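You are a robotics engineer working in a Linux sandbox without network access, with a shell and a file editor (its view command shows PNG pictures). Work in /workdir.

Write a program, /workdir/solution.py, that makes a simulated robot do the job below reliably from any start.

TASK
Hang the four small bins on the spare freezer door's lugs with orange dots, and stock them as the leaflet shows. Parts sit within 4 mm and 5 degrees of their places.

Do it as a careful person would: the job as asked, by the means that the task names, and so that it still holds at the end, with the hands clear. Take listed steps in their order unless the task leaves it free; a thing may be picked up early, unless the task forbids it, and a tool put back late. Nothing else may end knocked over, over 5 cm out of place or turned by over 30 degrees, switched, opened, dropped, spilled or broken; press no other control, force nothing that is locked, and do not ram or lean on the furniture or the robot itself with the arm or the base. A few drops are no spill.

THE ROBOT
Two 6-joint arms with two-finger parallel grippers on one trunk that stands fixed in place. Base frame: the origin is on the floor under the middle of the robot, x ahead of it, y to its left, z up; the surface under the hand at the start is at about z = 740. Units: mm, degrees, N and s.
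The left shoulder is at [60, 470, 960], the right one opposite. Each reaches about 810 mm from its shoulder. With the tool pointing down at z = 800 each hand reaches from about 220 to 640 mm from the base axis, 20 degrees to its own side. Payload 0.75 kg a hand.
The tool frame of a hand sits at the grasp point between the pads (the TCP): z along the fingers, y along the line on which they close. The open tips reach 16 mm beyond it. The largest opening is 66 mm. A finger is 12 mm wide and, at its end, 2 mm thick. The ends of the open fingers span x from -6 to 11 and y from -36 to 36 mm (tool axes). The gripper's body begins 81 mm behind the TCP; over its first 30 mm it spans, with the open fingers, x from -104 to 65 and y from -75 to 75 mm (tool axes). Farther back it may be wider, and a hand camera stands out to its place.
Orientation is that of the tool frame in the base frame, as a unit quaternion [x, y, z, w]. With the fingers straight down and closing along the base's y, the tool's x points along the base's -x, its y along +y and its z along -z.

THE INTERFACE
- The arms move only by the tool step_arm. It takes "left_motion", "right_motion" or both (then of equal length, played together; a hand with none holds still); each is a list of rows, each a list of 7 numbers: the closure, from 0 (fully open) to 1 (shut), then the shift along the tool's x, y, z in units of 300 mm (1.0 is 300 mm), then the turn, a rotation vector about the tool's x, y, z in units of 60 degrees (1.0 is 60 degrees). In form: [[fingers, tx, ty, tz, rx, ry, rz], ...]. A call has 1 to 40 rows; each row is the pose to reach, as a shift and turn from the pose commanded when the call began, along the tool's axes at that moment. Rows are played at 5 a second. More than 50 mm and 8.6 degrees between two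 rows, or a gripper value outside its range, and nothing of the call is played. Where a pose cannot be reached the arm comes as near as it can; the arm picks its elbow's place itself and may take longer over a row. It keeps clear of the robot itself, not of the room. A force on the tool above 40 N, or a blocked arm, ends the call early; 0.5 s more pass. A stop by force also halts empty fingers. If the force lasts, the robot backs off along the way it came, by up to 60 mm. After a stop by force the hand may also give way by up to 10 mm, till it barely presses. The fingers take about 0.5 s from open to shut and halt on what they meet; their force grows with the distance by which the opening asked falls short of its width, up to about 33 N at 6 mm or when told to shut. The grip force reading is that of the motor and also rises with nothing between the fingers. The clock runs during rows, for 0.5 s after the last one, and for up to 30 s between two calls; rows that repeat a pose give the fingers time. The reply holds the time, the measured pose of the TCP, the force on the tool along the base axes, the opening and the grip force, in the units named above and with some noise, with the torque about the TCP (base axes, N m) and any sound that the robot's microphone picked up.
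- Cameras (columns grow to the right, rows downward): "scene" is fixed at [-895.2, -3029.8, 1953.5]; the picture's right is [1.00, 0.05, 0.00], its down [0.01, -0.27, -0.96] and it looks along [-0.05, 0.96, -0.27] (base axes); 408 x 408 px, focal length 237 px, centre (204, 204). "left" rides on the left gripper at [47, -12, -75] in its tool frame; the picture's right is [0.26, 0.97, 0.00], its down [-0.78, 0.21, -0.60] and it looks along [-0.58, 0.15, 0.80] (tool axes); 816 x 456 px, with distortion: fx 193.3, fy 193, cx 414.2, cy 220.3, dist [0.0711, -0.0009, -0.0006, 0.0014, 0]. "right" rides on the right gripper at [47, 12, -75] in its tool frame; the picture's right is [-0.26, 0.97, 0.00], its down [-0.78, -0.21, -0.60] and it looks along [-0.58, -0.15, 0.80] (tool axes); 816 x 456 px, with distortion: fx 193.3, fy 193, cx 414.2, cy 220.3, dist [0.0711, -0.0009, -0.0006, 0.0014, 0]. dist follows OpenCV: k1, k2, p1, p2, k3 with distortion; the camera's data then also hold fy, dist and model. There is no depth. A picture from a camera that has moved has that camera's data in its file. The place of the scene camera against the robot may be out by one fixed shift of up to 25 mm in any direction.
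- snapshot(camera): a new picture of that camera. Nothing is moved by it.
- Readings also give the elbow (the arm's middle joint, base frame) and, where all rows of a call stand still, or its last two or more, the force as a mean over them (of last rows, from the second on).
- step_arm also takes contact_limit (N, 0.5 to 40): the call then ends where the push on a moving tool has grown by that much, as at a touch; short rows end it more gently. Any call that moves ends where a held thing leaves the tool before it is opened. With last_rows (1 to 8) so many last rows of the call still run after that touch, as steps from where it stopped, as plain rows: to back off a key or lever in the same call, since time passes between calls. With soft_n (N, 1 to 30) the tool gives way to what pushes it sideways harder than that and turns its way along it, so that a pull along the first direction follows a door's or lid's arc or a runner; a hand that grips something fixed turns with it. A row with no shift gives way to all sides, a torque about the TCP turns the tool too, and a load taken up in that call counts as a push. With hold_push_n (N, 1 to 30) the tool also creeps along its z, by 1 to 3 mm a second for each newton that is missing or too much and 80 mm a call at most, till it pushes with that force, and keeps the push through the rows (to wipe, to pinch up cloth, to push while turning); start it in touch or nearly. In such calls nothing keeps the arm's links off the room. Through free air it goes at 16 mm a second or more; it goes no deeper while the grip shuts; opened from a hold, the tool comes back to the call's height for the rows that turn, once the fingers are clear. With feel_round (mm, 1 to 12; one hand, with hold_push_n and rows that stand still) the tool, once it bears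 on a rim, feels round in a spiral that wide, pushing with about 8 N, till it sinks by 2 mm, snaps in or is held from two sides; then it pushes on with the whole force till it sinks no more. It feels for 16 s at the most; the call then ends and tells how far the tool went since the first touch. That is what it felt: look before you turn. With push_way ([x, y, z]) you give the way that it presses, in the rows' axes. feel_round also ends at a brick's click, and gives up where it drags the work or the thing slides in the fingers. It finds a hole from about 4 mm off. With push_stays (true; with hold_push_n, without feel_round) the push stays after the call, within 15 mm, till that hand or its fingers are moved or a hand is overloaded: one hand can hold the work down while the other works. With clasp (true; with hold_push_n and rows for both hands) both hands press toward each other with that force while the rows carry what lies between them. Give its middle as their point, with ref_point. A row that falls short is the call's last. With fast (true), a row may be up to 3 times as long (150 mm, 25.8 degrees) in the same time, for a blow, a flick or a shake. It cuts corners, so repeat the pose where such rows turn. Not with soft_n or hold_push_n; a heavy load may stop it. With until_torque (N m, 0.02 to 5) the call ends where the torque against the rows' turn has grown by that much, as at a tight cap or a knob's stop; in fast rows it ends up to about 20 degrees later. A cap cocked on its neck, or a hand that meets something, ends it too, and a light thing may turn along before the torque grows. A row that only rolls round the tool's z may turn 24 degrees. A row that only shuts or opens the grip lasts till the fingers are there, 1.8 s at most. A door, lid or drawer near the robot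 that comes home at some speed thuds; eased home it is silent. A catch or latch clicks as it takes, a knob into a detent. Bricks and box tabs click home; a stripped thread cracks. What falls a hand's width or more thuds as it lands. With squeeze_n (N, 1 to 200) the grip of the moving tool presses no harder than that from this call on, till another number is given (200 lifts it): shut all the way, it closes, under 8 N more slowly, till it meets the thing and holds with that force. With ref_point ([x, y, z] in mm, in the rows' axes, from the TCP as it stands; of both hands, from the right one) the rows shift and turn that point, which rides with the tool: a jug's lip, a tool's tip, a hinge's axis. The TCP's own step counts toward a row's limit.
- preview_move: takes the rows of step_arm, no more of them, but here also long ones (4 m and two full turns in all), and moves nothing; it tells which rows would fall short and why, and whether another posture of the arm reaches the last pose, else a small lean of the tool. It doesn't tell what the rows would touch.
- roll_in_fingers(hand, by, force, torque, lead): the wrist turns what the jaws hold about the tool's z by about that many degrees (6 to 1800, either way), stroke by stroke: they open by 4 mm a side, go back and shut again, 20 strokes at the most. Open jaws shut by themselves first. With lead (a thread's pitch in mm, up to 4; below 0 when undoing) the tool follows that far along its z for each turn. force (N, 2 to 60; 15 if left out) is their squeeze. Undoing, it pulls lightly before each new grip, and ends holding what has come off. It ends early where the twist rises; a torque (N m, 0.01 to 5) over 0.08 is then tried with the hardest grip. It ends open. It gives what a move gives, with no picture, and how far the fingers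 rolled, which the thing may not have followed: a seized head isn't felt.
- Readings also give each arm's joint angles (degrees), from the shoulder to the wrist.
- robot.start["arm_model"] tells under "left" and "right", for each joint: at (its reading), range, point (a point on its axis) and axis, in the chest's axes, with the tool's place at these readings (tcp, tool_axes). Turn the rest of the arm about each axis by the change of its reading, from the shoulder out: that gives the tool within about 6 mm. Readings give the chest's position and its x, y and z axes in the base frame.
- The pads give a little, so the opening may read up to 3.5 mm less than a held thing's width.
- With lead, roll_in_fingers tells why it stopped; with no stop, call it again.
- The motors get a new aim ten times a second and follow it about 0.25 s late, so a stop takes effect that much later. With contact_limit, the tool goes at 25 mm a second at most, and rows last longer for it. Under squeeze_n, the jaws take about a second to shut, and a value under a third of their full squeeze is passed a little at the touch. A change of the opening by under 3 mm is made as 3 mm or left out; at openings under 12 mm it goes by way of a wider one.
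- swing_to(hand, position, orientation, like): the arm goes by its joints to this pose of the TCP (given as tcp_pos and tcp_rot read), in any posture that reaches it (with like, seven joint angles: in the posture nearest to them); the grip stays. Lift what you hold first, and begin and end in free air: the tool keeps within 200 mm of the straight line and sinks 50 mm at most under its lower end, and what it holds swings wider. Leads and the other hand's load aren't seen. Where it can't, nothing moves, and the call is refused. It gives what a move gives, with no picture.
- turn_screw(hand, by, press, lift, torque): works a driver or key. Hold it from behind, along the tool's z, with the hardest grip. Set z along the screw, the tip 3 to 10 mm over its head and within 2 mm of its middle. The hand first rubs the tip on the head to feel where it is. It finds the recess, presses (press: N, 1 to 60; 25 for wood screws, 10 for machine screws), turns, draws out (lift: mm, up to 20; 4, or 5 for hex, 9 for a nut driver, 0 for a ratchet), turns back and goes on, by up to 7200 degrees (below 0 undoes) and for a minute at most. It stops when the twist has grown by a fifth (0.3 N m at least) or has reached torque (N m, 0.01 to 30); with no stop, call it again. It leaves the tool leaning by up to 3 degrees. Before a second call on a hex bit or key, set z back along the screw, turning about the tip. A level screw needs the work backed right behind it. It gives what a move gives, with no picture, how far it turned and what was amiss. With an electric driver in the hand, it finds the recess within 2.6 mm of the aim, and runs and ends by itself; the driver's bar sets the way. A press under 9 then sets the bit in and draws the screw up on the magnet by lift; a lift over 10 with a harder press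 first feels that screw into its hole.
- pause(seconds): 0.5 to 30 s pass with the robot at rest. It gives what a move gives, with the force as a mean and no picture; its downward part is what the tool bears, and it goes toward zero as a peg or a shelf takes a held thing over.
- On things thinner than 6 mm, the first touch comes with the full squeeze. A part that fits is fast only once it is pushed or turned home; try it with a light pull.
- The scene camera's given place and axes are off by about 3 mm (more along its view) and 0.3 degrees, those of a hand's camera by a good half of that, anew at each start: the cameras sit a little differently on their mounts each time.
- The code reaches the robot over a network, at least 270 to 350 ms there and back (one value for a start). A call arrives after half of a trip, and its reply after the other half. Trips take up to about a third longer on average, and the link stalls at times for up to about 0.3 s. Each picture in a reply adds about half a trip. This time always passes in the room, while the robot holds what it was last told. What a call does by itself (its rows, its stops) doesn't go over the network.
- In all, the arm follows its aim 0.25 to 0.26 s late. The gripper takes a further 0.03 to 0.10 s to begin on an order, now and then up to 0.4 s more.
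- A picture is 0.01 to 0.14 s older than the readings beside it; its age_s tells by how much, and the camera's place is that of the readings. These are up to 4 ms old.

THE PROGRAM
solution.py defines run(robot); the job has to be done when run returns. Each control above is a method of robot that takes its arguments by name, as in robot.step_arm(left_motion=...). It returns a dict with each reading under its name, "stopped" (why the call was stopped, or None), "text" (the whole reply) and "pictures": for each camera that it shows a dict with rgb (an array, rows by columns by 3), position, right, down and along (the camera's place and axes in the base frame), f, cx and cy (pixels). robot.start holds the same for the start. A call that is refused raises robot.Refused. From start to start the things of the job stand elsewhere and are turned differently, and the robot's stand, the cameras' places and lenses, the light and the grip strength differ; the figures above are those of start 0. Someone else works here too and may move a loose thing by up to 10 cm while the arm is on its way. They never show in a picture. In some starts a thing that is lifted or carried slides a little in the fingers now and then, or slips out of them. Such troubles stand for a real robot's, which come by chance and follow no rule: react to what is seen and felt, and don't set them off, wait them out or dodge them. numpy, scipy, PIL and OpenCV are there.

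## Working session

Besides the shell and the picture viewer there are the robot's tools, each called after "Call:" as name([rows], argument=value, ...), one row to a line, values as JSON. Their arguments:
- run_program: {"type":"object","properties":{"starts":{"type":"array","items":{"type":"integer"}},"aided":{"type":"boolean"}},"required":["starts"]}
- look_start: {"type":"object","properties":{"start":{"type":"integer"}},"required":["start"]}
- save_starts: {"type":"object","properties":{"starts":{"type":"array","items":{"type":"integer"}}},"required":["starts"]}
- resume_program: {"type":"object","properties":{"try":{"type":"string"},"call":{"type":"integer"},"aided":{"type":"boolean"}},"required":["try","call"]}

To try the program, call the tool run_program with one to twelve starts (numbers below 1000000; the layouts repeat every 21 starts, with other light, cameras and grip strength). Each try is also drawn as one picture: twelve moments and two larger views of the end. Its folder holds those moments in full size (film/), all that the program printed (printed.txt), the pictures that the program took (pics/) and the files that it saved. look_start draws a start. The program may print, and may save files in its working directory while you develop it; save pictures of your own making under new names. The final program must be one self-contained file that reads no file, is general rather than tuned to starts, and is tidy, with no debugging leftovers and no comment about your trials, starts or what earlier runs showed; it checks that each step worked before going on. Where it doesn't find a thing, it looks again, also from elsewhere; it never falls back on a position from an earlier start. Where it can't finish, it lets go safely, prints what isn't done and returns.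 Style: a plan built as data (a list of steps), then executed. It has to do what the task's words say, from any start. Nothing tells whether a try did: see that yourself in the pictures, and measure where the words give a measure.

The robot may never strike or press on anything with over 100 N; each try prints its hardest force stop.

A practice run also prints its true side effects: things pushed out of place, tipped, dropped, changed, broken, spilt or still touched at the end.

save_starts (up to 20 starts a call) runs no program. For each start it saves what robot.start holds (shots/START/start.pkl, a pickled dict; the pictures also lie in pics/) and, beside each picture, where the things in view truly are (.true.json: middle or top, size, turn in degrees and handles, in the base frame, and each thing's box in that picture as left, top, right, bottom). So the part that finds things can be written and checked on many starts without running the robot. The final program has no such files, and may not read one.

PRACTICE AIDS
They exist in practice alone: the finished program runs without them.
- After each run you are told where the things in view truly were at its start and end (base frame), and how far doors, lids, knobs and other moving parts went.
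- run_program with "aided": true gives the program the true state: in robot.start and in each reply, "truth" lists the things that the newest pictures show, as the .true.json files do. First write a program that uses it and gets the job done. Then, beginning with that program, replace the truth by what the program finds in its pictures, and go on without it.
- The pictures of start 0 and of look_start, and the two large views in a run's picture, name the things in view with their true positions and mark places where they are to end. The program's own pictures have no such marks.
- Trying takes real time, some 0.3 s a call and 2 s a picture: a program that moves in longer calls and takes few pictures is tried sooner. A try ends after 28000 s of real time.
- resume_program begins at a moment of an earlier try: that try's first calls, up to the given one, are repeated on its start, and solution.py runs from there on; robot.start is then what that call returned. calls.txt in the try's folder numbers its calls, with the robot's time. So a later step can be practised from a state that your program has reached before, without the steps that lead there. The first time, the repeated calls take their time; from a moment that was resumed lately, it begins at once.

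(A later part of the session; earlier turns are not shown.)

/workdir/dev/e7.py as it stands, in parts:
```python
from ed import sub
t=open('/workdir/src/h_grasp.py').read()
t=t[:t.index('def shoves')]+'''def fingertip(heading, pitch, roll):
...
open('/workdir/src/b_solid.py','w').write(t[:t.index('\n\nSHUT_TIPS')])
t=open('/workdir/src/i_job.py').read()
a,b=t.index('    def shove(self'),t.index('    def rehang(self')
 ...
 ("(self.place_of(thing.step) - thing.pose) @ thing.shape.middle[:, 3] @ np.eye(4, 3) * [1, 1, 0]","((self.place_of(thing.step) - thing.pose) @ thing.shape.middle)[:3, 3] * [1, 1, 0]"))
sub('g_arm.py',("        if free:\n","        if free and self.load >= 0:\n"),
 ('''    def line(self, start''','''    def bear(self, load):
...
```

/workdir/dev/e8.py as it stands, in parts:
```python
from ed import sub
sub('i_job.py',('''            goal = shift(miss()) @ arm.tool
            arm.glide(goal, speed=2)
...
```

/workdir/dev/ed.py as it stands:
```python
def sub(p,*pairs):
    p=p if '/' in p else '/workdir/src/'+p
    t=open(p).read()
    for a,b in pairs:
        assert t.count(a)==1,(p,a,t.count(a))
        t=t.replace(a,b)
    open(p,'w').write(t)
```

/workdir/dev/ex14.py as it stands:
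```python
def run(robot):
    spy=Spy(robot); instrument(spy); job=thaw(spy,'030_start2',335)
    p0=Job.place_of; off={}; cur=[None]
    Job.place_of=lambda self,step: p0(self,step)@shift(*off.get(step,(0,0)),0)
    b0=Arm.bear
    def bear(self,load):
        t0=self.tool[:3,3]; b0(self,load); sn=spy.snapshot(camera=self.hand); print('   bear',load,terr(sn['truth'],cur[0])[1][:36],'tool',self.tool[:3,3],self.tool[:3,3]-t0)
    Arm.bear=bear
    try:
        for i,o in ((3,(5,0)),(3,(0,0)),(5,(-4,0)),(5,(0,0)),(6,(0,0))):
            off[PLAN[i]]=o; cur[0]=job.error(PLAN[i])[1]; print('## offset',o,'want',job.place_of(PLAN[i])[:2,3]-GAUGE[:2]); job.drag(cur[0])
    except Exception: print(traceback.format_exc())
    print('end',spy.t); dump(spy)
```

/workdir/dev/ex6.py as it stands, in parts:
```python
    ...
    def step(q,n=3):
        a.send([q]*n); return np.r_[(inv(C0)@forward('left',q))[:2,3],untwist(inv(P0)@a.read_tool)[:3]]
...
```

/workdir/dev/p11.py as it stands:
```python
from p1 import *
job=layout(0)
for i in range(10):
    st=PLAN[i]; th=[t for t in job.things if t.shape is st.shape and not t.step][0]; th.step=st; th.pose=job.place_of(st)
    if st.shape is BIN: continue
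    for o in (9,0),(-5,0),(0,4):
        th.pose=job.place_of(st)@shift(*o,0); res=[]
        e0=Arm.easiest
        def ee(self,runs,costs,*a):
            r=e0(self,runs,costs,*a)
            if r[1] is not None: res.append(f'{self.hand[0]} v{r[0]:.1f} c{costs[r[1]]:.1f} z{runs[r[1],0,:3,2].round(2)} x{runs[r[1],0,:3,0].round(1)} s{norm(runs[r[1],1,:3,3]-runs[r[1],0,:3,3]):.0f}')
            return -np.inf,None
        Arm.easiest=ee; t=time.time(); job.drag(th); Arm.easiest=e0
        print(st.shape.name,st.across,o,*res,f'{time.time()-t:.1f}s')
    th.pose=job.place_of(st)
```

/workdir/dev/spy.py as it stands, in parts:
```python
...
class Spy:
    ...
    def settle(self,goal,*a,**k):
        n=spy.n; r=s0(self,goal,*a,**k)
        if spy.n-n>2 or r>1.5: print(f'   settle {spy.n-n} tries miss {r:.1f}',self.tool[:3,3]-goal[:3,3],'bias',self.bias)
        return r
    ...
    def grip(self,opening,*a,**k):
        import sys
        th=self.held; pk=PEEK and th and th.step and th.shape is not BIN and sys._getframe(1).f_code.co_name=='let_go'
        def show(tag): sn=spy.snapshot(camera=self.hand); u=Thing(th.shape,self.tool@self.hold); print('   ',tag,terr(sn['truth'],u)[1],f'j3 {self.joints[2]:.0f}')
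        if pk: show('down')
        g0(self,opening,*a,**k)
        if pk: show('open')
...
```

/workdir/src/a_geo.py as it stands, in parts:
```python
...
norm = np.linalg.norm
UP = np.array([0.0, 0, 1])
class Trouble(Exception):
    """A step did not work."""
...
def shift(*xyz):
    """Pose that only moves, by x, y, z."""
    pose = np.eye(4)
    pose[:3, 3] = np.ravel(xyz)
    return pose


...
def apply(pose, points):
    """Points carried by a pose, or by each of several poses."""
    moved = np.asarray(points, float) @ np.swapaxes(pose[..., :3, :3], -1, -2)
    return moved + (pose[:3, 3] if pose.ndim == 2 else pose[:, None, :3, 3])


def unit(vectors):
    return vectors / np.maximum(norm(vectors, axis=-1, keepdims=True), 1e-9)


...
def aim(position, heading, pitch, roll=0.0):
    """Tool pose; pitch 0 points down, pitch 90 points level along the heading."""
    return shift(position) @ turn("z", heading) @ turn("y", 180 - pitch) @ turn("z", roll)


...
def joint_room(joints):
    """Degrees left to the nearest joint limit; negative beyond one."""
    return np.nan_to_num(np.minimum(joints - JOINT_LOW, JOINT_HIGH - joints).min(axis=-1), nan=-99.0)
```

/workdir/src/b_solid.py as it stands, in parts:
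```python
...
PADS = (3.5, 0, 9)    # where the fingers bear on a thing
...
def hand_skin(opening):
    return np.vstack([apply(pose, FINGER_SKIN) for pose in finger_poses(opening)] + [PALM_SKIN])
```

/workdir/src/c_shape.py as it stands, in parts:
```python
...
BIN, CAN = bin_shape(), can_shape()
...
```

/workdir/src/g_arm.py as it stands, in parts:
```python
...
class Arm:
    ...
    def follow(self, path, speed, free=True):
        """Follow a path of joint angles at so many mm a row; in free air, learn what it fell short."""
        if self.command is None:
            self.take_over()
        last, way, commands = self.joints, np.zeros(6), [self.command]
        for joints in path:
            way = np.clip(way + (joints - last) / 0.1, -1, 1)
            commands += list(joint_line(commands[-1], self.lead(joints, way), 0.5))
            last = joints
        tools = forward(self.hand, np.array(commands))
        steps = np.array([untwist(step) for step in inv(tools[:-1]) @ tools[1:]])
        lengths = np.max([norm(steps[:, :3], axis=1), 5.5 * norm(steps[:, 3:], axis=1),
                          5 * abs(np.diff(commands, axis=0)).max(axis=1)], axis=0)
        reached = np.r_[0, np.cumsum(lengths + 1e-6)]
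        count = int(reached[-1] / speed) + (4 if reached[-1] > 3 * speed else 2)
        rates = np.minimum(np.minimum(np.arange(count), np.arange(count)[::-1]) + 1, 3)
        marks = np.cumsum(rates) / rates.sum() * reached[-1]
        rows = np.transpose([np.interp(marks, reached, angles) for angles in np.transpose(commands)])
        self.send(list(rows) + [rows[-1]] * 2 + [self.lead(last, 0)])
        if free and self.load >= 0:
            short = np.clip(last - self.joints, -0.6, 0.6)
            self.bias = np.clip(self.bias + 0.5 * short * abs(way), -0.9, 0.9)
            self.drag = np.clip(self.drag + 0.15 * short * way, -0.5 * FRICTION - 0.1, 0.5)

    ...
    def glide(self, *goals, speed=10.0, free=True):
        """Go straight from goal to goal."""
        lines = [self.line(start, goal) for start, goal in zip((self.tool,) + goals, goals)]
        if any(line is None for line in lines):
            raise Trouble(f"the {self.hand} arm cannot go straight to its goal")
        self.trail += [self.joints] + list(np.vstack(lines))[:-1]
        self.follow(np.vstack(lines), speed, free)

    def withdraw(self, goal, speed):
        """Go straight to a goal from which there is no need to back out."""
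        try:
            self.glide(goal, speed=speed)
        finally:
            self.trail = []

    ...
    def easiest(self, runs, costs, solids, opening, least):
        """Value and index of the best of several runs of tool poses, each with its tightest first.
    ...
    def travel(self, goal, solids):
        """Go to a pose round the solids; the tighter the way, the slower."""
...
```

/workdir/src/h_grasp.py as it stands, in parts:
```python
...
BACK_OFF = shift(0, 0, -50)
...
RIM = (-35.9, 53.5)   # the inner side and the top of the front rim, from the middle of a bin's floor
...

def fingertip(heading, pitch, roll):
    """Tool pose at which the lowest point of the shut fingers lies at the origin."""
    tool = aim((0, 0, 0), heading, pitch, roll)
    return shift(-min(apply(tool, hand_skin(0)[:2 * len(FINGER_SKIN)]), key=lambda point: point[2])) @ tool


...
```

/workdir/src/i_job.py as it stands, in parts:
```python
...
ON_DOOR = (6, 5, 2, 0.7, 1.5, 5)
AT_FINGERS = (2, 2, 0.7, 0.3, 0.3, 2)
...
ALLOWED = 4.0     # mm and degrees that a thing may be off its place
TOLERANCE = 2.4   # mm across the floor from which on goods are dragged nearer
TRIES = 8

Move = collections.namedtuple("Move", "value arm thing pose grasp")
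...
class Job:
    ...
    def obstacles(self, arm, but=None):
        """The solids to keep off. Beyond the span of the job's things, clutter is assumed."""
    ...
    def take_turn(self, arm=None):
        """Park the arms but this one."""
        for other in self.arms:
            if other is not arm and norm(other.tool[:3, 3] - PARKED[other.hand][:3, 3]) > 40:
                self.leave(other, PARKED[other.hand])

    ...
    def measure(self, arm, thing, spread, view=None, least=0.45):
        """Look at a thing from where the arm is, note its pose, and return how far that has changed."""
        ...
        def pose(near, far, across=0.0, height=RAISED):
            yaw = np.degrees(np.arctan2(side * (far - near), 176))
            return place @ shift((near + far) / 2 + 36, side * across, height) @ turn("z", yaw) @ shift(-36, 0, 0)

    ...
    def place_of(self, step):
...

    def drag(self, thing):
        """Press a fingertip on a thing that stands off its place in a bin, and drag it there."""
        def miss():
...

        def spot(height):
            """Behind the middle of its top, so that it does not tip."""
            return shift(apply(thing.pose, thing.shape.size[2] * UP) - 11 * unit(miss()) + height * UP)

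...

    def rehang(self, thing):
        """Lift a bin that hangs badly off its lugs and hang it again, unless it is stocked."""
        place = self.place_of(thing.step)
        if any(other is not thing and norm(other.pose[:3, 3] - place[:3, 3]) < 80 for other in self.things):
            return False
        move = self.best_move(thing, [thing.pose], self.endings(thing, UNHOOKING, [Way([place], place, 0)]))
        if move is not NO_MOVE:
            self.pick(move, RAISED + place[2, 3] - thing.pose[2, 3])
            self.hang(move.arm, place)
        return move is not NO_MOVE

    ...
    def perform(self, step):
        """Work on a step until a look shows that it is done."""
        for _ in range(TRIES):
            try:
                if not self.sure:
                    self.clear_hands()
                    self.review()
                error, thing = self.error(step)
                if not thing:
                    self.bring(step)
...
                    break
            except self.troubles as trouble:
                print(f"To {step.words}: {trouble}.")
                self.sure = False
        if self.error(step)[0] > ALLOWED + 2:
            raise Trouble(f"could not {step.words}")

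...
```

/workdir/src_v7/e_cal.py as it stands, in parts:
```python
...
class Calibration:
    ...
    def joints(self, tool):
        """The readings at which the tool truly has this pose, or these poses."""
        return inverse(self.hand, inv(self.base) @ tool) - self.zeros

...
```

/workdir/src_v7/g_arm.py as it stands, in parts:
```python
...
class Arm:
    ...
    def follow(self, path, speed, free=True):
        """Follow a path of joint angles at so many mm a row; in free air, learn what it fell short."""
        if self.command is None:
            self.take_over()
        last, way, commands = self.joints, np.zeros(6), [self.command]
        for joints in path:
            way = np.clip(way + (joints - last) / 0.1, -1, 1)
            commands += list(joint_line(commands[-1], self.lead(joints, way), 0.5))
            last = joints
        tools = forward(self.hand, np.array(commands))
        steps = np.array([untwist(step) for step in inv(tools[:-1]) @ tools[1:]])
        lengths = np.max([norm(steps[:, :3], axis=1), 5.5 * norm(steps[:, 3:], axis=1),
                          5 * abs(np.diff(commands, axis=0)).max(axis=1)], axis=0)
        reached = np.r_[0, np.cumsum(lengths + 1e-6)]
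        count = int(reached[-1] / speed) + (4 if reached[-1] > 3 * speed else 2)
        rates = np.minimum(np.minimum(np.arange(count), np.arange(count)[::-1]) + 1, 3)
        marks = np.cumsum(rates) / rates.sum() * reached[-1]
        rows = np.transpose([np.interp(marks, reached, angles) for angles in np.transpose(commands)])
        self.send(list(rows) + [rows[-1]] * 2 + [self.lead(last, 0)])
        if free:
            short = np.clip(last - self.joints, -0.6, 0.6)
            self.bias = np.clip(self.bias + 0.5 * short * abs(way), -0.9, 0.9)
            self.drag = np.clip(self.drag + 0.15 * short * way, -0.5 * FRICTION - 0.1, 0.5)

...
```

```bash
cd /workdir/dev; cat > e9.py <<'E'
from ed import sub
t=open('/workdir/src/h_grasp.py').read()
t=t[:t.index('def fingertip')]+'''def touches(toward):
    """Tool poses at which the shut fingertips reach the origin from one side, and their costs."""
    tools, costs = [], []
    for heading, pitch, roll in itertools.product(range(-50, 51, 10), range(20, 75, 5), (0, 90, 180, -90)):
        tool = aim((0, 0, 0), heading, pitch, roll)
        tip = max(apply(tool, hand_skin(0)), key=lambda point: point @ toward)
        if tip @ tool[:3, 2] > 15:
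            tools.append(shift(-tip) @ tool)
            costs.append(0.05 * pitch + 1.5 * (roll != 180))
    return np.array(tools), np.array(costs)
'''
open('/workdir/src/h_grasp.py','w').write(t)
t=open('/workdir/src/i_job.py').read()
a,b=t.index('    def drag(self'),t.index('    def rehang(self')
t=t[:a]+'''    def miss(self, thing):
        """The level shift that would bring a thing's middle to its place."""
        return ((self.place_of(thing.step) - thing.pose) @ thing.shape.middle)[:3, 3] * [1, 1, 0]

    def nudge(self, thing):
        """Move goods that stand off their place: inward by a push from before, else by a fingertip pressed on top."""
        way, (depth, _, height) = unit(self.miss(thing)), thing.shape.size
        if way[0] > 0.7:
            toward = way if thing.shape is CAN else thing.pose[:3, 0] * np.sign(thing.pose[0, 0])
            spot, press = (RIM[1] + 20) * UP - depth / 2 * toward, 0
        else:
            toward, spot, press = -UP, height * UP - 12 * way, 8 + thing.shape.weight
        tools, costs = touches(toward)

        def before(gap):
            return shift(thing.pose[:3, 3] + spot[2] * thing.pose[:3, 2] + spot * [1, 1, 0] - gap * toward)

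        runs = np.stack([before(9) @ tools, before(9) @ tools @ BACK_OFF], axis=1)
        ends = joint_costs(shift(self.miss(thing)) @ before(0) @ tools)
        _, index, arm = max(((*arm.easiest(runs, costs + ends[arm], self.obstacles(arm), 0, 5), arm)
                             for arm in self.arms), key=lambda choice: choice[0])
        if index is None:
            return False
        self.take_turn(arm)
        arm.grasp = None
        arm.grip(0)
        arm.travel(runs[index, 1], self.obstacles(arm))
        self.measure(arm, thing, ON_DOOR)
        if self.miss(thing) @ way > 0.6 * TOLERANCE:
            arm.glide(before(6) @ tools[index])
            arm.settle(before(6) @ tools[index], PADS, 1.5)
            start, stroke = before(-1 if press else 1) @ tools[index], np.zeros(3)
            arm.glide(start, speed=4, free=False)
            arm.bear(-press)
            start = arm.tool if press else start
            for _ in range(7):    # the arm yields, so the stroke grows until the thing follows
                stroke += 0.8 * self.miss(thing)
                if self.miss(thing) @ way < 1 or norm(stroke) > 24:
                    break
                arm.glide(shift(stroke) @ start, speed=2, free=False)
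                self.measure(arm, thing, AT_FINGERS)
            arm.bear(0)
            arm.glide(shift(-10 * toward) @ arm.tool, speed=4)
            arm.withdraw(arm.tool @ BACK_OFF, 10)
            self.measure(arm, thing, ON_DOOR)
        return True

'''+t[b:]
t=t.replace('''        ends = joint_costs(shift(self.miss(thing)) @ before(0) @ tools)
        _, index, arm = max(((*arm.easiest(runs, costs + ends[arm], self.obstacles(arm), 0, 5), arm)
                             for arm in self.arms), key=lambda choice: choice[0])
''','''        ends = shift(self.miss(thing) + 5 * way) @ before(0) @ tools
        _, index, arm = max(((*arm.easiest(runs, costs + 20 * (joint_room(arm.calibration.joints(ends)) < 8),
                                           self.obstacles(arm), 0, 5), arm) for arm in self.arms),
                            key=lambda choice: choice[0])
''')
open('/workdir/src/i_job.py','w').write(t)
sub('i_job.py',('''                elif not (error > ALLOWED and self.rehang(thing) if step.shape is BIN else self.drag(thing)):
                    break
''','''                elif step.shape is BIN:
                    if error < ALLOWED or not self.rehang(thing):
                        break
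                elif norm(self.miss(thing)) < TOLERANCE or not self.nudge(thing):
                    break
'''),("are dragged nearer","are nudged nearer"))
sub('g_arm.py',("if free and self.load >= 0:","if free:"))
E
python3 e9.py; sed -i 's/job.drag/job.nudge/' p11.py ex14.py; python3 p11.py | sed 's/ s[0-9]* / /g' | grep -v '(0, 4)'; sed -i 's/for i,o in .*/for i,o in ((3,(5,0)),(3,(0,0)),(6,(-1,0)),(6,(4,0)),(6,(0,0)),(5,(-3,0)),(5,(0,0))):/' ex14.py; ./mk.sh base.py spy.py ex14.py
```

```text
can 56.5 (9, 0) l v6.8 c2.2 z[ 0.6  0.3 -0.7] x[0.6 0.4 0.7] 0.6s
can 56.5 (-5, 0) l v6.8 c1.8 z[ 0.6  0.  -0.8] x[0.8 0.  0.6] 0.5s
can 0 (9, 0) l v7.3 c1.8 z[ 0.6  0.  -0.8] x[0.8 0.  0.6] 0.6s
can 0 (-5, 0) l v6.8 c1.8 z[ 0.6  0.  -0.8] x[0.8 0.  0.6] 0.5s
can -56.5 (9, 0) l v6.1 c2.2 z[ 0.5 -0.5 -0.7] x[ 0.5 -0.5  0.7] 0.5s
can -56.5 (-5, 0) l v6.8 c1.8 z[ 0.6  0.  -0.8] x[0.8 0.  0.6] 0.5s
carton 42 (9, 0) l v4.9 c4.0 z[ 0.8 -0.1 -0.6] x[-0.2 -1.  -0. ] 0.5s
carton 42 (-5, 0) l v7.0 c2.0 z[ 0.6 -0.1 -0.8] x[ 0.8 -0.1  0.6] r v6.2 c2.8 z[ 0.7  0.4 -0.6] x[0.5 0.3 0.8] 0.5s
carton -42 (9, 0) r v4.7 c4.2 z[ 0.8  0.3 -0.6] x[-0.5 -0.2 -0.8] 0.5s
carton -42 (-5, 0) l v6.5 c2.5 z[ 0.7 -0.4 -0.6] x[ 0.6 -0.3  0.8] r v7.0 c2.0 z[ 0.6  0.1 -0.8] x[0.8 0.1 0.6] 0.5s
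box 0 (9, 0) l v5.3 c2.2 z[ 0.7  0.  -0.7] x[0.7 0.  0.7] 0.5s
box 0 (-5, 0) l v7.2 c1.8 z[ 0.6  0.  -0.8] x[0.8 0.  0.6] 0.5s
```

Call:
resume_program(try="030_start2", call=335, aided=true)

```text
start 2: the program ran to its end; ended at 916 s after 27 calls; force stops 0; side effects: nectar is still touched; picture: runs/035_start2/film.png
truly, at the start (base frame, mm): small door bin middle [397.0, 451.0, 774.0], turned -90.0 degrees; small door bin middle [397.0, 239.0, 774.0], turned -90.0 degrees; small door bin middle [503.0, 451.0, 774.0], turned -90.0 degrees; small door bin middle [503.0, 239.0, 774.0], turned -90.0 degrees; peach nectar can middle [399.0, 35.0, 793.0], turned -110.0 degrees; peach nectar can middle [399.0, -49.0, 793.0], turned -85.0 degrees; peach nectar can middle [624.0, -194.0, 789.0], turned -89.0 degrees; lemon ice carton middle [399.0, -233.0, 790.0], turned -87.0 degrees; lemon ice carton middle [488.0, -234.0, 790.0], turned 29.0 degrees; freeze pop box middle [499.0, -35.0, 793.0], turned -88.0 degrees; blue t-shirt middle [490.0, -495.0, 779.0], its own corners (two of the hem, then the upper outer ends) [[409.0, -490.0, 746.0], [485.0, -472.0, 745.0], [506.0, -593.0, 745.0], [429.0, -422.0, 747.0]], the middle of its top edge [582.0, -548.0, 746.0], 17% lying open; white tub middle [481.0, -505.0, 777.0], turned -90.0 degrees
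truly, at the end (base frame, mm): small door bin middle [397.0, 451.0, 774.0], turned -90.0 degrees; small door bin middle [627.0, 7.0, 867.0], turned -90.0 degrees; small door bin middle [503.0, 451.0, 774.0], turned -90.0 degrees; small door bin middle [627.0, 223.0, 822.0], turned -90.0 degrees; peach nectar can middle [628.0, 279.0, 845.0], turned -61.0 degrees; peach nectar can middle [629.0, 223.0, 845.0], turned -33.0 degrees; peach nectar can middle [626.0, 165.0, 845.0], turned -107.0 degrees; lemon ice carton middle [630.0, 50.0, 887.0], turned -90.0 degrees; lemon ice carton middle [630.0, -34.0, 887.0], turned 91.0 degrees; freeze pop box middle [499.0, -35.0, 793.0], turned -88.0 degrees; spare freezer door middle [685.0, 116.0, 981.0], turned -90.0 degrees; bin tray middle [451.0, 345.0, 747.0], turned -90.0 degrees; blue t-shirt middle [490.0, -495.0, 779.0], its own corners (two of the hem, then the upper outer ends) [[409.0, -490.0, 746.0], [485.0, -472.0, 745.0], [506.0, -593.0, 745.0], [429.0, -422.0, 747.0]], the middle of its top edge [582.0, -548.0, 746.0], 17% lying open; stock tray middle [451.0, -105.0, 747.0], turned -90.0 degrees; white tub middle [481.0, -505.0, 777.0], turned -90.0 degrees
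```

```bash
cd /workdir; grep -v -E 'TEXT|shove' runs/035_start2/log.txt | sed 's/ c0\.[0-9]*//; s/ dyaw.*//; s/  */ /g; s/ nudge true//' | cut -c1-100 | head -70
```

```text
## offset (5, 0) want [632.5 223. ]
 339[627. 223. 845.] yaw53 tilt2/3 err[ 0.3 -0.3 -0.9]
 bear 0 true[627. 223. 845.] yaw53 tilt2/3 e tool [583.9 214.3 876.8] [ 0.4 -0.1 0.4]
 346[629. 222. 845.] yaw55 tilt2/2 err[ 0.4 0.2 -0.9]
 348[632. 222. 845.] yaw57 tilt2/2 err[ 0.2 -0.2 -0.6]
 bear 0 true[632. 222. 845.] yaw57 tilt2/2 e tool [590.5 212.1 875.7] [-0.1 0.5 -0.1]
 353[632. 222. 845.] yaw57 tilt2/2 err[ 0.8 -0.3 -0.9]
## offset (0, 0) want [627.5 223. ]
 356[632. 222. 845.] yaw57 tilt2/2 err[-0. -0.5 -0.8]
 bear -10.0 true[632. 222. 845.] yaw57 tilt2/2 e tool [637. 216.7 909.4] [0.6 0.1 0. ]
 362[629. 223. 845.] yaw57 tilt2/3 err[ 3. -1.5 -0.8]
Traceback (most recent call last):
 File "solution.py", line 1842, in run
 off[PLAN[i]]=o; cur[0]=job.error(PLAN[i])[1]; print('## offset',o,'want',job.place_of(PLAN[i])[:2,3
 ~~~~~~~~~^^^^^^^^
 File "solution.py", line 1582, in nudge
 self.measure(arm, thing, AT_FINGERS)
 ~~~~~~~~~~~~^^^^^^^^^^^^^^^^^^^^^^^^
 File "solution.py", line 1748, in measure
 r=m0(self,arm,thing,spread,*a,**k); fit=[f for f in FITS if f.pose is thing.pose][0]; return r
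 File "solution.py", line 1317, in measure
 raise Trouble(f"the {shape.name} is not where it should be")
<run_path>.Trouble: the can is not where it should be

end 915.0
```

```bash
cd /workdir/dev; cat > e10.py <<'E'
from ed import sub
t=open('/workdir/src/i_job.py').read()
a,b=t.index('    def nudge(self'),t.index('    def rehang(self')
t=t[:a]+'''    def reach_for(self, thing, spot, toward):
        """Bring shut fingertips to a spot on a thing, given from its base; return the arm and its pose at the touch."""
        def touch(gap):
            return shift(thing.pose[:3, 3] + spot * [1, 1, 0] + spot[2] * thing.pose[:3, 2] - gap * toward)

        tools, costs = touches(toward)
        runs = np.stack([touch(9) @ tools, touch(9) @ tools @ BACK_OFF], axis=1)
        ends = shift(1.5 * self.miss(thing)) @ touch(0) @ tools
        _, index, arm = max(((*arm.easiest(runs, costs + 20 * (joint_room(arm.calibration.joints(ends)) < 8),
                                           self.obstacles(arm), 0, 5), arm) for arm in self.arms),
                            key=lambda choice: choice[0])
        if index is None:
            raise Trouble(f"no fingertip reaches the {thing.shape.name}")
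        self.take_turn(arm)
        arm.grasp = None
        arm.grip(0)
        arm.travel(runs[index, 1], self.obstacles(arm))
        self.measure(arm, thing, ON_DOOR)
        arm.glide(touch(6) @ tools[index])
        arm.settle(touch(6) @ tools[index], PADS, 1.5)
        return arm, touch(0) @ tools[index]

    def nudge(self, thing):
        """Move goods that stand off their place: inward by a push from before, else by a fingertip pressed on top."""
        way, (depth, _, height) = unit(self.miss(thing)), thing.shape.size
        if way[0] > 0.7:
            toward = way if thing.shape is CAN else thing.pose[:3, 0] * np.sign(thing.pose[0, 0])
            arm, goal = self.reach_for(thing, (RIM[1] + 20) * UP - depth / 2 * toward, toward)
            for _ in range(5):
                if self.miss(thing) @ way > 1:
                    goal = shift(0.7 * self.miss(thing)) @ goal
                    arm.glide(goal, speed=3, free=False)
                    self.measure(arm, thing, AT_FINGERS)
        else:
            toward = -UP
            arm, goal = self.reach_for(thing, height * UP - 12 * way, toward)
            if self.miss(thing) @ way > 1.5:
                arm.glide(shift(toward) @ goal, speed=4, free=False)
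                arm.bear(-PRESS - thing.shape.weight)
                arm.glide(shift(self.miss(thing) + 2 * way) @ arm.tool, speed=2, free=False)
                arm.bear(0)
        arm.glide(shift(-10 * toward) @ arm.tool, speed=4)
        arm.withdraw(arm.tool @ BACK_OFF, 10)
        self.measure(arm, thing, ON_DOOR)

'''+t[b:]
open('/workdir/src/i_job.py','w').write(t)
sub('i_job.py',('''                elif norm(self.miss(thing)) < TOLERANCE or not self.nudge(thing):
                    break
''','''                elif norm(self.miss(thing)) > TOLERANCE:
                    self.nudge(thing)
                else:
                    break
'''),("TRIES = 8\n","PRESS = 8.0       # N beyond a thing's weight under which a fingertip drags it along\nTRIES = 8\n"))
E
python3 e10.py; ./mk.sh base.py spy.py ex14.py
```

```text
(no output)
```

Call:
resume_program(try="030_start2", call=335, aided=true)

```text
start 2: the program ran to its end; ended at 1118 s after 101 calls; force stops 0; side effects: none; picture: runs/036_start2/film.png
truly, at the start (base frame, mm): small door bin middle [397.0, 451.0, 774.0], turned -90.0 degrees; small door bin middle [397.0, 239.0, 774.0], turned -90.0 degrees; small door bin middle [503.0, 451.0, 774.0], turned -90.0 degrees; small door bin middle [503.0, 239.0, 774.0], turned -90.0 degrees; peach nectar can middle [399.0, 35.0, 793.0], turned -110.0 degrees; peach nectar can middle [399.0, -49.0, 793.0], turned -85.0 degrees; peach nectar can middle [624.0, -194.0, 789.0], turned -89.0 degrees; lemon ice carton middle [399.0, -233.0, 790.0], turned -87.0 degrees; lemon ice carton middle [488.0, -234.0, 790.0], turned 29.0 degrees; freeze pop box middle [499.0, -35.0, 793.0], turned -88.0 degrees; blue t-shirt middle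 [490.0, -495.0, 779.0], its own corners (two of the hem, then the upper outer ends) [[409.0, -490.0, 746.0], [485.0, -472.0, 745.0], [506.0, -593.0, 745.0], [429.0, -422.0, 747.0]], the middle of its top edge [582.0, -548.0, 746.0], 17% lying open; white tub middle [481.0, -505.0, 777.0], turned -90.0 degrees
truly, at the end (base frame, mm): small door bin middle [397.0, 451.0, 774.0], turned -90.0 degrees; small door bin middle [627.0, 7.0, 867.0], turned -90.0 degrees; small door bin middle [503.0, 451.0, 774.0], turned -90.0 degrees; small door bin middle [627.0, 223.0, 822.0], turned -90.0 degrees; peach nectar can middle [628.0, 279.0, 845.0], turned -61.0 degrees; peach nectar can middle [625.0, 225.0, 845.0], turned -35.0 degrees; peach nectar can middle [626.0, 165.0, 845.0], turned -107.0 degrees; lemon ice carton middle [629.0, 49.0, 887.0], turned -90.0 degrees; lemon ice carton middle [632.0, -36.0, 887.0], turned 88.0 degrees; freeze pop box middle [499.0, -35.0, 793.0], turned -88.0 degrees; spare freezer door middle [685.0, 116.0, 981.0], turned -90.0 degrees; stock tray middle [451.0, -105.0, 747.0], turned -90.0 degrees; bin tray middle [451.0, 345.0, 747.0], turned -90.0 degrees; blue t-shirt middle [490.0, -495.0, 779.0], its own corners (two of the hem, then the upper outer ends) [[409.0, -490.0, 746.0], [485.0, -472.0, 745.0], [506.0, -593.0, 745.0], [429.0, -422.0, 747.0]], the middle of its top edge [582.0, -548.0, 746.0], 17% lying open; white tub middle [481.0, -505.0, 777.0], turned -90.0 degrees
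```

```bash
cd /workdir; grep -v -E 'TEXT|shove' runs/036_start2/log.txt | sed 's/ c0\.[0-9]*//; s/ dyaw.*//; s/  */ /g; s/ nudge true//' | cut -c1-100 | head -70
```

```text
## offset (5, 0) want [632.5 223. ]
 339 reach_for true[627. 223. 845.] yaw53 tilt2/3 err[ 0.1 -0.3 -1. ]
 343[629. 222. 845.] yaw55 tilt2/2 err[ 0. -0.1 -0.9]
 345[631. 222. 845.] yaw55 tilt2/2 err[ 0.3 0.3 -0.9]
 347[633. 223. 845.] yaw55 tilt1/1 err[ 0.9 -0.3 -0.7]
 350[633. 223. 845.] yaw54 tilt2/2 err[ 0.9 -0.3 -1.1]
## offset (0, 0) want [627.5 223. ]
 353 reach_for true[633. 223. 845.] yaw54 tilt2/2 err[ 0.5 -0.4 -1.5]
 bear -10.0 true[633. 223. 845.] yaw54 tilt2/2 e tool [636.7 220.3 908.8] [-0.1 0.1 -0. ]
 bear 0 true[626. 225. 845.] yaw55 tilt2/3 e tool [628.6 222.3 908.8] [-0.2 0.2 0.3]
 363[626. 225. 845.] yaw55 tilt2/3 err[ 0.2 -0.8 -1.9]
## offset (-1, 0) want [626.5 -34.3]
 368 reach_for true[630. -34. 887.] yaw1 tilt2/1 err[0.2 0.1 0.3]
 bear -10.0 true[630. -34. 885.] yaw1 tilt1/1 er tool [631.1 -38.5 942.6] [ 0. -0.4 -3.3]
 bear 0 true[627. -36. 887.] yaw1 tilt2/1 er tool [628.3 -40.4 945.8] [ 0.7 -0.3 3.1]
 380[627. -36. 887.] yaw1 tilt2/1 err[-0.7 -0.3 0.1]
## offset (4, 0) want [631.5 -34.3]
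 383 reach_for true[627. -36. 887.] yaw1 tilt2/1 err[-0.4 -0.2 0.2]
 386[628. -36. 887.] yaw1 tilt1/0 err[ 0.6 -0.1 -0.4]
 388[630. -36. 887.] yaw-1 tilt1/1 err[0.3 0.3 0. ]
 390[632. -35. 887.] yaw-2 tilt2/2 err[-0.4 -0. -0.1]
 393[632. -35. 887.] yaw-2 tilt2/2 err[-0.5 -0.1 0.3]
## offset (0, 0) want [627.5 -34.3]
 396 reach_for true[632. -35. 887.] yaw-2 tilt2/2 err[-0.7 -0.4 0.7]
 bear -10.0 true[632. -35. 885.] yaw-2 tilt2/1 e tool [634.6 -43.4 947.1] [-1. -0.3 -3.2]
 bear 0 true[632. -35. 886.] yaw-2 tilt2/1 e tool [628.5 -41.2 948.5] [0.4 0.2 2.1]
 406[632. -35. 887.] yaw-2 tilt2/2 err[-0.8 -0.5 0.8]
## offset (-3, 0) want [624.5 49.7]
 411 reach_for true[630. 50. 887.] yaw0 tilt2/1 err[0.8 0.1 1. ]
 bear -10.0 true[630. 50. 885.] yaw0 tilt2/2 er tool [631.7 50.7 943.3] [ 0. 0.6 -2.2]
 bear 0 true[624. 53. 886.] yaw0 tilt2/1 er tool [625.7 53.2 946.1] [ 0.1 -0.4 2.8]
 423[624. 53. 887.] yaw0 tilt2/1 err[-0. 0.5 1. ]
## offset (0, 0) want [627.5 49.7]
 426 reach_for true[624. 53. 887.] yaw0 tilt2/1 err[-0.6 0.7 1.5]
 bear -10.0 true[624. 54. 885.] yaw0 tilt2/1 er tool [603.4 62.5 944.2] [-1. 0.1 -2.7]
 bear 0 true[629. 49. 886.] yaw0 tilt2/2 er tool [608.9 57.7 945.1] [ 0.5 -0.4 1.6]
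 436[629. 49. 887.] yaw0 tilt2/1 err[-0.2 0.1 1.5]
end 1117.3
```

```bash
cd /workdir; ls; ls src dev; wc -l src/*.py; cat src/g_arm.py
```

```text
dev
pics
runs
shots
solution.py
src
src_v6
src_v7
start0
dev:
a_geo_old.py
arm0.py
ba1.py
ba2.py
base.py
build.py
cal8.pkl
cal9.pkl
calv.pkl
cam.py
d9.py
e1.py
e10.py
e2.py
e3.py
e4.py
e5.py
e6.py
e7.py
e8.py
e9.py
ed.py
ex1.py
ex10.py
ex11.py
ex12.py
ex13.py
ex14.py
ex2.py
ex3.py
ex4.py
ex5.py
ex6.py
ex7.py
ex8.py
ex9.py
f1.pkl
f1.py
f2.py
fake.py
fing.py
full.py
g1.py
g2.py
k1.pkl
k1.py
k2.pkl
k2.py
k3.py
k4.py
k5.py
k6.py
k7.py
k8.py
k9.py
kin.py
leaf.py
leaf2.py
lg.sh
mk.sh
mont.py
mv.py
o1.txt
o2.txt
p1.py
p10.py
p11.py
p2.py
p4.py
p5.py
p6.py
p7.py
p8.py
p9.py
pl.sh
poses1.pkl
q.py
q2.py
r1.py
r2.py
recal.py
rect1.py
rv.py
s1.py
spy.py
sv.py
t1.py
t10.py
t11.py
t12.py
t2.py
t3.py
t4.py
t5.py
t6.py
t7.py
t8.py
t9.py
truepose.py
z1.py
z2.py
z3.py
z4.py
z5.py

src:
a_geo.py
b_solid.py
c_shape.py
d_view.py
e_cal.py
f_fit.py
g_arm.py
h_grasp.py
i_job.py
  124 src/a_geo.py
  105 src/b_solid.py
  130 src/c_shape.py
  144 src/d_view.py
  132 src/e_cal.py
  121 src/f_fit.py
  291 src/g_arm.py
  112 src/h_grasp.py
  515 src/i_job.py
 1674 total
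from f_fit import *

# ------------------------------------------------------------------ motion

LINK_MASSES = np.array([0.8, 0.8, 0.32, 0.41, 0.12, 0.6])    # kg
LINK_MIDDLES = [(0, 0, 0), (20, 0, 220), (0, 0, 105), (0, 0, 50), (0, 0, 40), (0, 0, 85), (0, 0, 0)]
SAG = np.array([0, 0.17, 0.19, 0.9, 0.5, 0])                 # degrees for each N m
FRICTION = np.array([0.25, 0, 0.4, 0.2, 0.13, 0.25])         # degrees
LOAD_FRICTION = np.array([0, 0.09, 0, 0, 0, 0])              # degrees for each N m
AMPLE = 12.0                                                 # mm of room beyond which more is no better
JUMP = np.array([0.2, 0.2, 0.25, 0.4, 0.4, 0.4])             # degrees, the least that a joint moves


def gravity_torques(hand, joints, load):
    frames, weights = chain(hand, joints), np.r_[9.81 * LINK_MASSES, load]
    middles = np.array([apply(frame, middle) for frame, middle in zip(frames, LINK_MIDDLES)])
    torques = []
    for k, (frame, axis) in enumerate(zip(frames, JOINT_AXES)):
        moment = np.cross(weights[k:] @ (middles[k:] - frame[:3, 3]), [0, 0, -1e-3])
        torques.append(moment @ (frame[:3, 2] * MIRROR[hand] if axis == "z" else frame[:3, 1]))
    return np.array(torques)


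def roomy(hand, joints):
    """Whether a posture is far from the joints' limits and has the wrist well before the shoulder."""
    frames = chain(hand, joints)
    ahead = (frames[4][:3, 3] - SHOULDER[hand]) @ frames[0][:3, 0]
    return joint_room(joints) > 3 and joints[2] > 35 and ahead > 110


def joint_line(a, b, step):
    count = max(1, int(np.ceil(np.abs(b - a).max() / step)))
    return a + np.linspace(0, 1, count + 1)[1:, None] * (b - a)


class Arm:
    """One arm, driven so that its true tool, not its command, gets where it is sent."""

    def __init__(self, robot, hand):
        self.robot, self.hand = robot, hand
        self.note(robot.start)
        self.calibration = Calibration(hand, self.read_tool, robot.start["pictures"][hand])
        self.closure, self.command = 0.0, None
        self.bias, self.drag = np.zeros(6), np.zeros(6)    # learnt changes to sag and friction
        self.held, self.hold = None, None    # the thing in the hand, and its pose in the tool's frame
        self.load = 0.0    # the weight (N) that the hand bears
        self.grasp, self.trail = None, []    # the last grasp, and the postures since it was in free air

    def note(self, reply):
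        self.read_tool = shift(reply[f"{self.hand}_tcp_pos"])
        self.read_tool[:3, :3] = Rotation.from_quat(reply[f"{self.hand}_tcp_rot"]).as_matrix()
        self.joints = inverse(self.hand, self.read_tool)
        if np.isnan(self.joints).any():
            self.joints = np.delete(reply[f"{self.hand}_joint angles"], 2)
        self.opening = reply[f"{self.hand}_grip_width"]

    @property
    def tool(self):
        return self.calibration.tool(self.joints)

    def look(self):
        picture = self.robot.snapshot(camera=self.hand)["pictures"][self.hand]
        view = View(picture, self.calibration, self.opening)
        self.joints = view.joints
        return view

    def lead(self, joints, way):
        """The command that brings the joints here against sag and friction, moving the given way."""
        torques = gravity_torques(self.hand, joints, self.load)
        friction = FRICTION + LOAD_FRICTION * abs(torques) + self.drag
        return joints + way * friction - SAG * torques + self.bias

    def take_over(self):
        """Make the commanded pose a known one."""
        command = self.lead(self.joints, 0)
        pose = forward(self.hand, command)
        self.note(self.robot.swing_to(
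            hand=self.hand, position=pose[:3, 3].tolist(), like=np.insert(command, 2, 0).tolist(),
            orientation=Rotation.from_matrix(pose[:3, :3]).as_quat().tolist()))
        self.command = command

    def send(self, commands, **options):
        """Play commanded joint angles, one set to a row."""
        for first in range(0, len(commands), 40):
            part = commands[first:first + 40]
            steps = inv(forward(self.hand, self.command)) @ forward(self.hand, np.array(part))
            rows = [[self.closure] + (untwist(step) / np.repeat([300, 60], 3)).tolist() for step in steps]
            reply = self.robot.step_arm(**{f"{self.hand}_motion": rows}, **options)
            self.note(reply)
            self.command = part[-1]
            astray = abs(np.delete(reply[f"{self.hand}_joint angles"], 2) - self.command).max() > 12
            if reply["stopped"] or astray:
                self.command = None
                raise Trouble(f"the {self.hand} arm was stopped: {reply['stopped'] or 'it left its path'}")

    def follow(self, path, speed, free=True):
        """Follow a path of joint angles at so many mm a row; in free air, learn what it fell short."""
        if self.command is None:
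            self.take_over()
        last, way, commands = self.joints, np.zeros(6), [self.command]
        for joints in path:
            way = np.clip(way + (joints - last) / 0.1, -1, 1)
            commands += list(joint_line(commands[-1], self.lead(joints, way), 0.5))
            last = joints
        tools = forward(self.hand, np.array(commands))
        steps = np.array([untwist(step) for step in inv(tools[:-1]) @ tools[1:]])
        lengths = np.max([norm(steps[:, :3], axis=1), 5.5 * norm(steps[:, 3:], axis=1),
                          5 * abs(np.diff(commands, axis=0)).max(axis=1)], axis=0)
        reached = np.r_[0, np.cumsum(lengths + 1e-6)]
        count = int(reached[-1] / speed) + (4 if reached[-1] > 3 * speed else 2)
        rates = np.minimum(np.minimum(np.arange(count), np.arange(count)[::-1]) + 1, 3)
        marks = np.cumsum(rates) / rates.sum() * reached[-1]
        rows = np.transpose([np.interp(marks, reached, angles) for angles in np.transpose(commands)])
        self.send(list(rows) + [rows[-1]] * 2 + [self.lead(last, 0)])
        if free:
            short = np.clip(last - self.joints, -0.6, 0.6)
            self.bias = np.clip(self.bias + 0.5 * short * abs(way), -0.9, 0.9)
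            self.drag = np.clip(self.drag + 0.15 * short * way, -0.5 * FRICTION - 0.1, 0.5)

    def bear(self, load):
        """Stay in place and take up a weight; a negative one presses down."""
        self.load = load
        self.follow([self.joints], 4, free=False)

    def line(self, start, goal, step=8.0):
        """Joint angles along a straight way of the tool; None if it leaves the arm's range."""
        move = untwist(inv(start) @ goal)
        count = int(max(norm(move[:3]), 4 * norm(move[3:])) / step) + 1
        path = self.calibration.joints(start @ np.array([twist(move * k / count) for k in range(count + 1)]))
        reached = joint_room(path) > -5
        if reached[-1] and abs(np.diff(path[reached], axis=0)).max(initial=0) < 3 * step:
            return path[1:][reached[1:]]
        return None

    def glide(self, *goals, speed=10.0, free=True):
        """Go straight from goal to goal."""
        lines = [self.line(start, goal) for start, goal in zip((self.tool,) + goals, goals)]
        if any(line is None for line in lines):
            raise Trouble(f"the {self.hand} arm cannot go straight to its goal")
        self.trail += [self.joints] + list(np.vstack(lines))[:-1]
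        self.follow(np.vstack(lines), speed, free)

    def withdraw(self, goal, speed):
        """Go straight to a goal from which there is no need to back out."""
        try:
            self.glide(goal, speed=speed)
        finally:
            self.trail = []

    def retrace(self):
        """Back out along the way by which the hand has glided in."""
        trail, self.trail = self.trail, []
        if trail:
            self.follow(trail[::-1], 8, free=False)

    def settle(self, goal, point=(0, 0, 0), tolerance=1.0, heights=0.3, tries=6):
        """Bring a point of the tool to its goal. Joints move in jumps, so as few as can be are moved."""
        weights = np.array([1, 1, heights, 0.5, 0.5, 0.5])    # for each mm along x, y, z and each degree

        def miss(joints):
            tool = self.calibration.tool(joints)
            return weights * np.r_[apply(tool, point) - apply(goal, point), untwist(inv(goal) @ tool)[3:]]

        def correction(chosen):
            step = np.zeros(6)
            step[list(chosen)] = np.linalg.lstsq(rates[:, chosen], -now, rcond=0.01)[0]
            too_fine = np.maximum(JUMP - abs(step), 0)[list(chosen)] * norm(rates[:, chosen], axis=0)
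            return np.sum((now + rates @ step) ** 2) + np.sum(0.2 + too_fine ** 2), list(step)

        for _ in range(tries):
            now = miss(self.joints)
            if norm(now) < tolerance:
                break
            if norm(now) > 25:
                raise Trouble(f"the {self.hand} arm is far from its goal")
            rates = np.transpose([miss(self.joints + step) - now for step in np.eye(6)])
            _, step = min(correction(chosen) for count in range(1, 7)
                          for chosen in itertools.combinations(range(6), count))
            self.follow([self.joints + step], 10)
        return norm(miss(self.joints))

    def grip(self, opening, squeeze=200, rows=3):
        """Set the fingers to an opening, or shut them on a thing."""
        if self.command is None:
            self.take_over()
        self.closure = 1 - opening / FULL_OPENING
        self.send([self.command] * rows, squeeze_n=squeeze)

    def grips(self, shape):
        """Whether the shut fingers stand as far apart as the shape holds them."""
        return shape.width[0] < self.opening < shape.width[1]

    def clearance(self, path, solids, skin, far=60.0):
        """Least distance of the forearm, and of points that ride with the tool, from the solids."""
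        frames = self.calibration.frames(np.atleast_2d(path))
        far = least_gap(apply(frames[3], FOREARM_SKIN), solids, far)
        return least_gap(apply(frames[6], skin), solids, far)

    def easiest(self, runs, costs, solids, opening, least):
        """Value and index of the best of several runs of tool poses, each with its tightest first.

        The value is the room (mm) that the hand has, less the cost and less for joints near their limits.
        """
        paths = self.calibration.joints(runs)
        limits = joint_room(paths).min(axis=1)
        costs = costs + 0.04 * np.maximum(14 - limits, 0) ** 2
        best, skin = (-np.inf, None), hand_skin(opening)
        for k in np.argsort(costs):
            needed = max(least, best[0] + costs[k])
            if (limits[k] >= 0 and needed < AMPLE
                    and least_gap(apply(runs[k, 0], skin), solids, needed + 0.1) > needed):
                room = self.clearance(paths[k], solids, skin, AMPLE)
                if room > least:
                    best = max(best, (room - 1.5 * max(4 - room, 0) - costs[k], k), key=lambda pair: pair[0])
        return best

    def skin(self):
        """Points on the hand and on what it holds, in the tool's frame."""
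        load = [apply(self.hold, self.held.shape.skin)] if self.held else []
        return np.vstack([hand_skin(self.opening)] + load)

    def rise(self, solids, heights=range(0, 121, 15)):
        """Go straight up until the hand, with what it holds, is well clear of the solids."""
        best, tool, skin = (-np.inf, None), self.tool, self.skin()
        for height in heights:
            path = self.line(tool, shift(0, 0, height) @ tool)
            room = -np.inf if path is None else self.clearance(path[-1], solids, skin, 24)
            if room < best[0] - 3:
                break
            if room > best[0] + 2:
                best = (room, path if height else None)
        if best[1] is not None:
            self.follow(best[1], 12)

    def vias(self, start, goal):
        """Postures above, behind and beside the direct way between two postures."""
        for share, back, aside, up in itertools.product(
                (0, 0.33, 0.67, 1), (0, 45, 100, 170), (0, -80, 80), (0, 50, 110, 180)):
            direct = start + share * (goal - start)
            joints = self.calibration.joints(shift(-back, aside, up) @ self.calibration.tool(direct))
            if joint_room(joints) > -99 and (back or up):
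                yield np.r_[joints[:3], direct[3:]]
                if not aside and abs(joints - direct).max() < 50:
                    yield joints

    def route(self, goal, solids, margin):
        """The shortest path of joint angles to the goal that keeps off the solids, or None."""
        start, skin = self.joints, self.skin()
        ends = [self.clearance(joints, solids, skin) - 2 for joints in (start, goal)]

        def is_open(a, b):
            path = joint_line(a, b, 1.5)
            needed = np.min([np.full(len(path), margin)] + [
                gap + margin / 45 * abs(path - end).max(axis=1) for gap, end in zip(ends, (start, goal))], axis=0)
            needed = 2 * (needed // 2)
            return all(self.clearance(path[needed == gap], solids, skin, gap + 1) > gap for gap in np.unique(needed))

        if is_open(start, goal):
            return joint_line(start, goal, 4)
        nodes = np.array([start, goal] + [via for via in self.vias(start, goal) if roomy(self.hand, via)
                                          and self.clearance(via, solids, skin, margin + 6) > margin + 5])
        lengths = norm((nodes[:, None] - nodes) * [1, 1, 1, 0.5, 0.5, 0.3], axis=2) + 3
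        lengths[0, 1], checked = np.inf, set()
        for _ in range(150):
            _, before = dijkstra(lengths, indices=0, return_predecessors=True)
            stops = [1]
            while stops[0] > 0:
                stops.insert(0, before[stops[0]])
            if stops[0] < 0:
                return None
            for a, b in zip(stops, stops[1:]):
                if (a, b) not in checked and not is_open(nodes[a], nodes[b]):
                    near = [norm(nodes - nodes[end], axis=1) < (12 if end > 1 else 1) for end in (a, b)]
                    lengths[np.ix_(*near)] += 25
                    lengths[a, b] = np.inf
                    break
                checked.add((a, b))
            else:
                return np.vstack([joint_line(nodes[a], nodes[b], 4) for a, b in zip(stops, stops[1:])])

    def travel(self, goal, solids):
        """Go to a pose round the solids; the tighter the way, the slower."""
        joints = self.calibration.joints(goal)
        if joint_room(joints) < -5:
            raise Trouble(f"the {self.hand} arm cannot reach its goal")
        self.trail = []
        for margin in 24, 14, 8:
            path = self.route(joints, solids, margin)
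            if path is not None:
                return self.follow(path, margin if self.held else 1.3 * margin)
        raise Trouble(f"the {self.hand} arm finds no free way")
```

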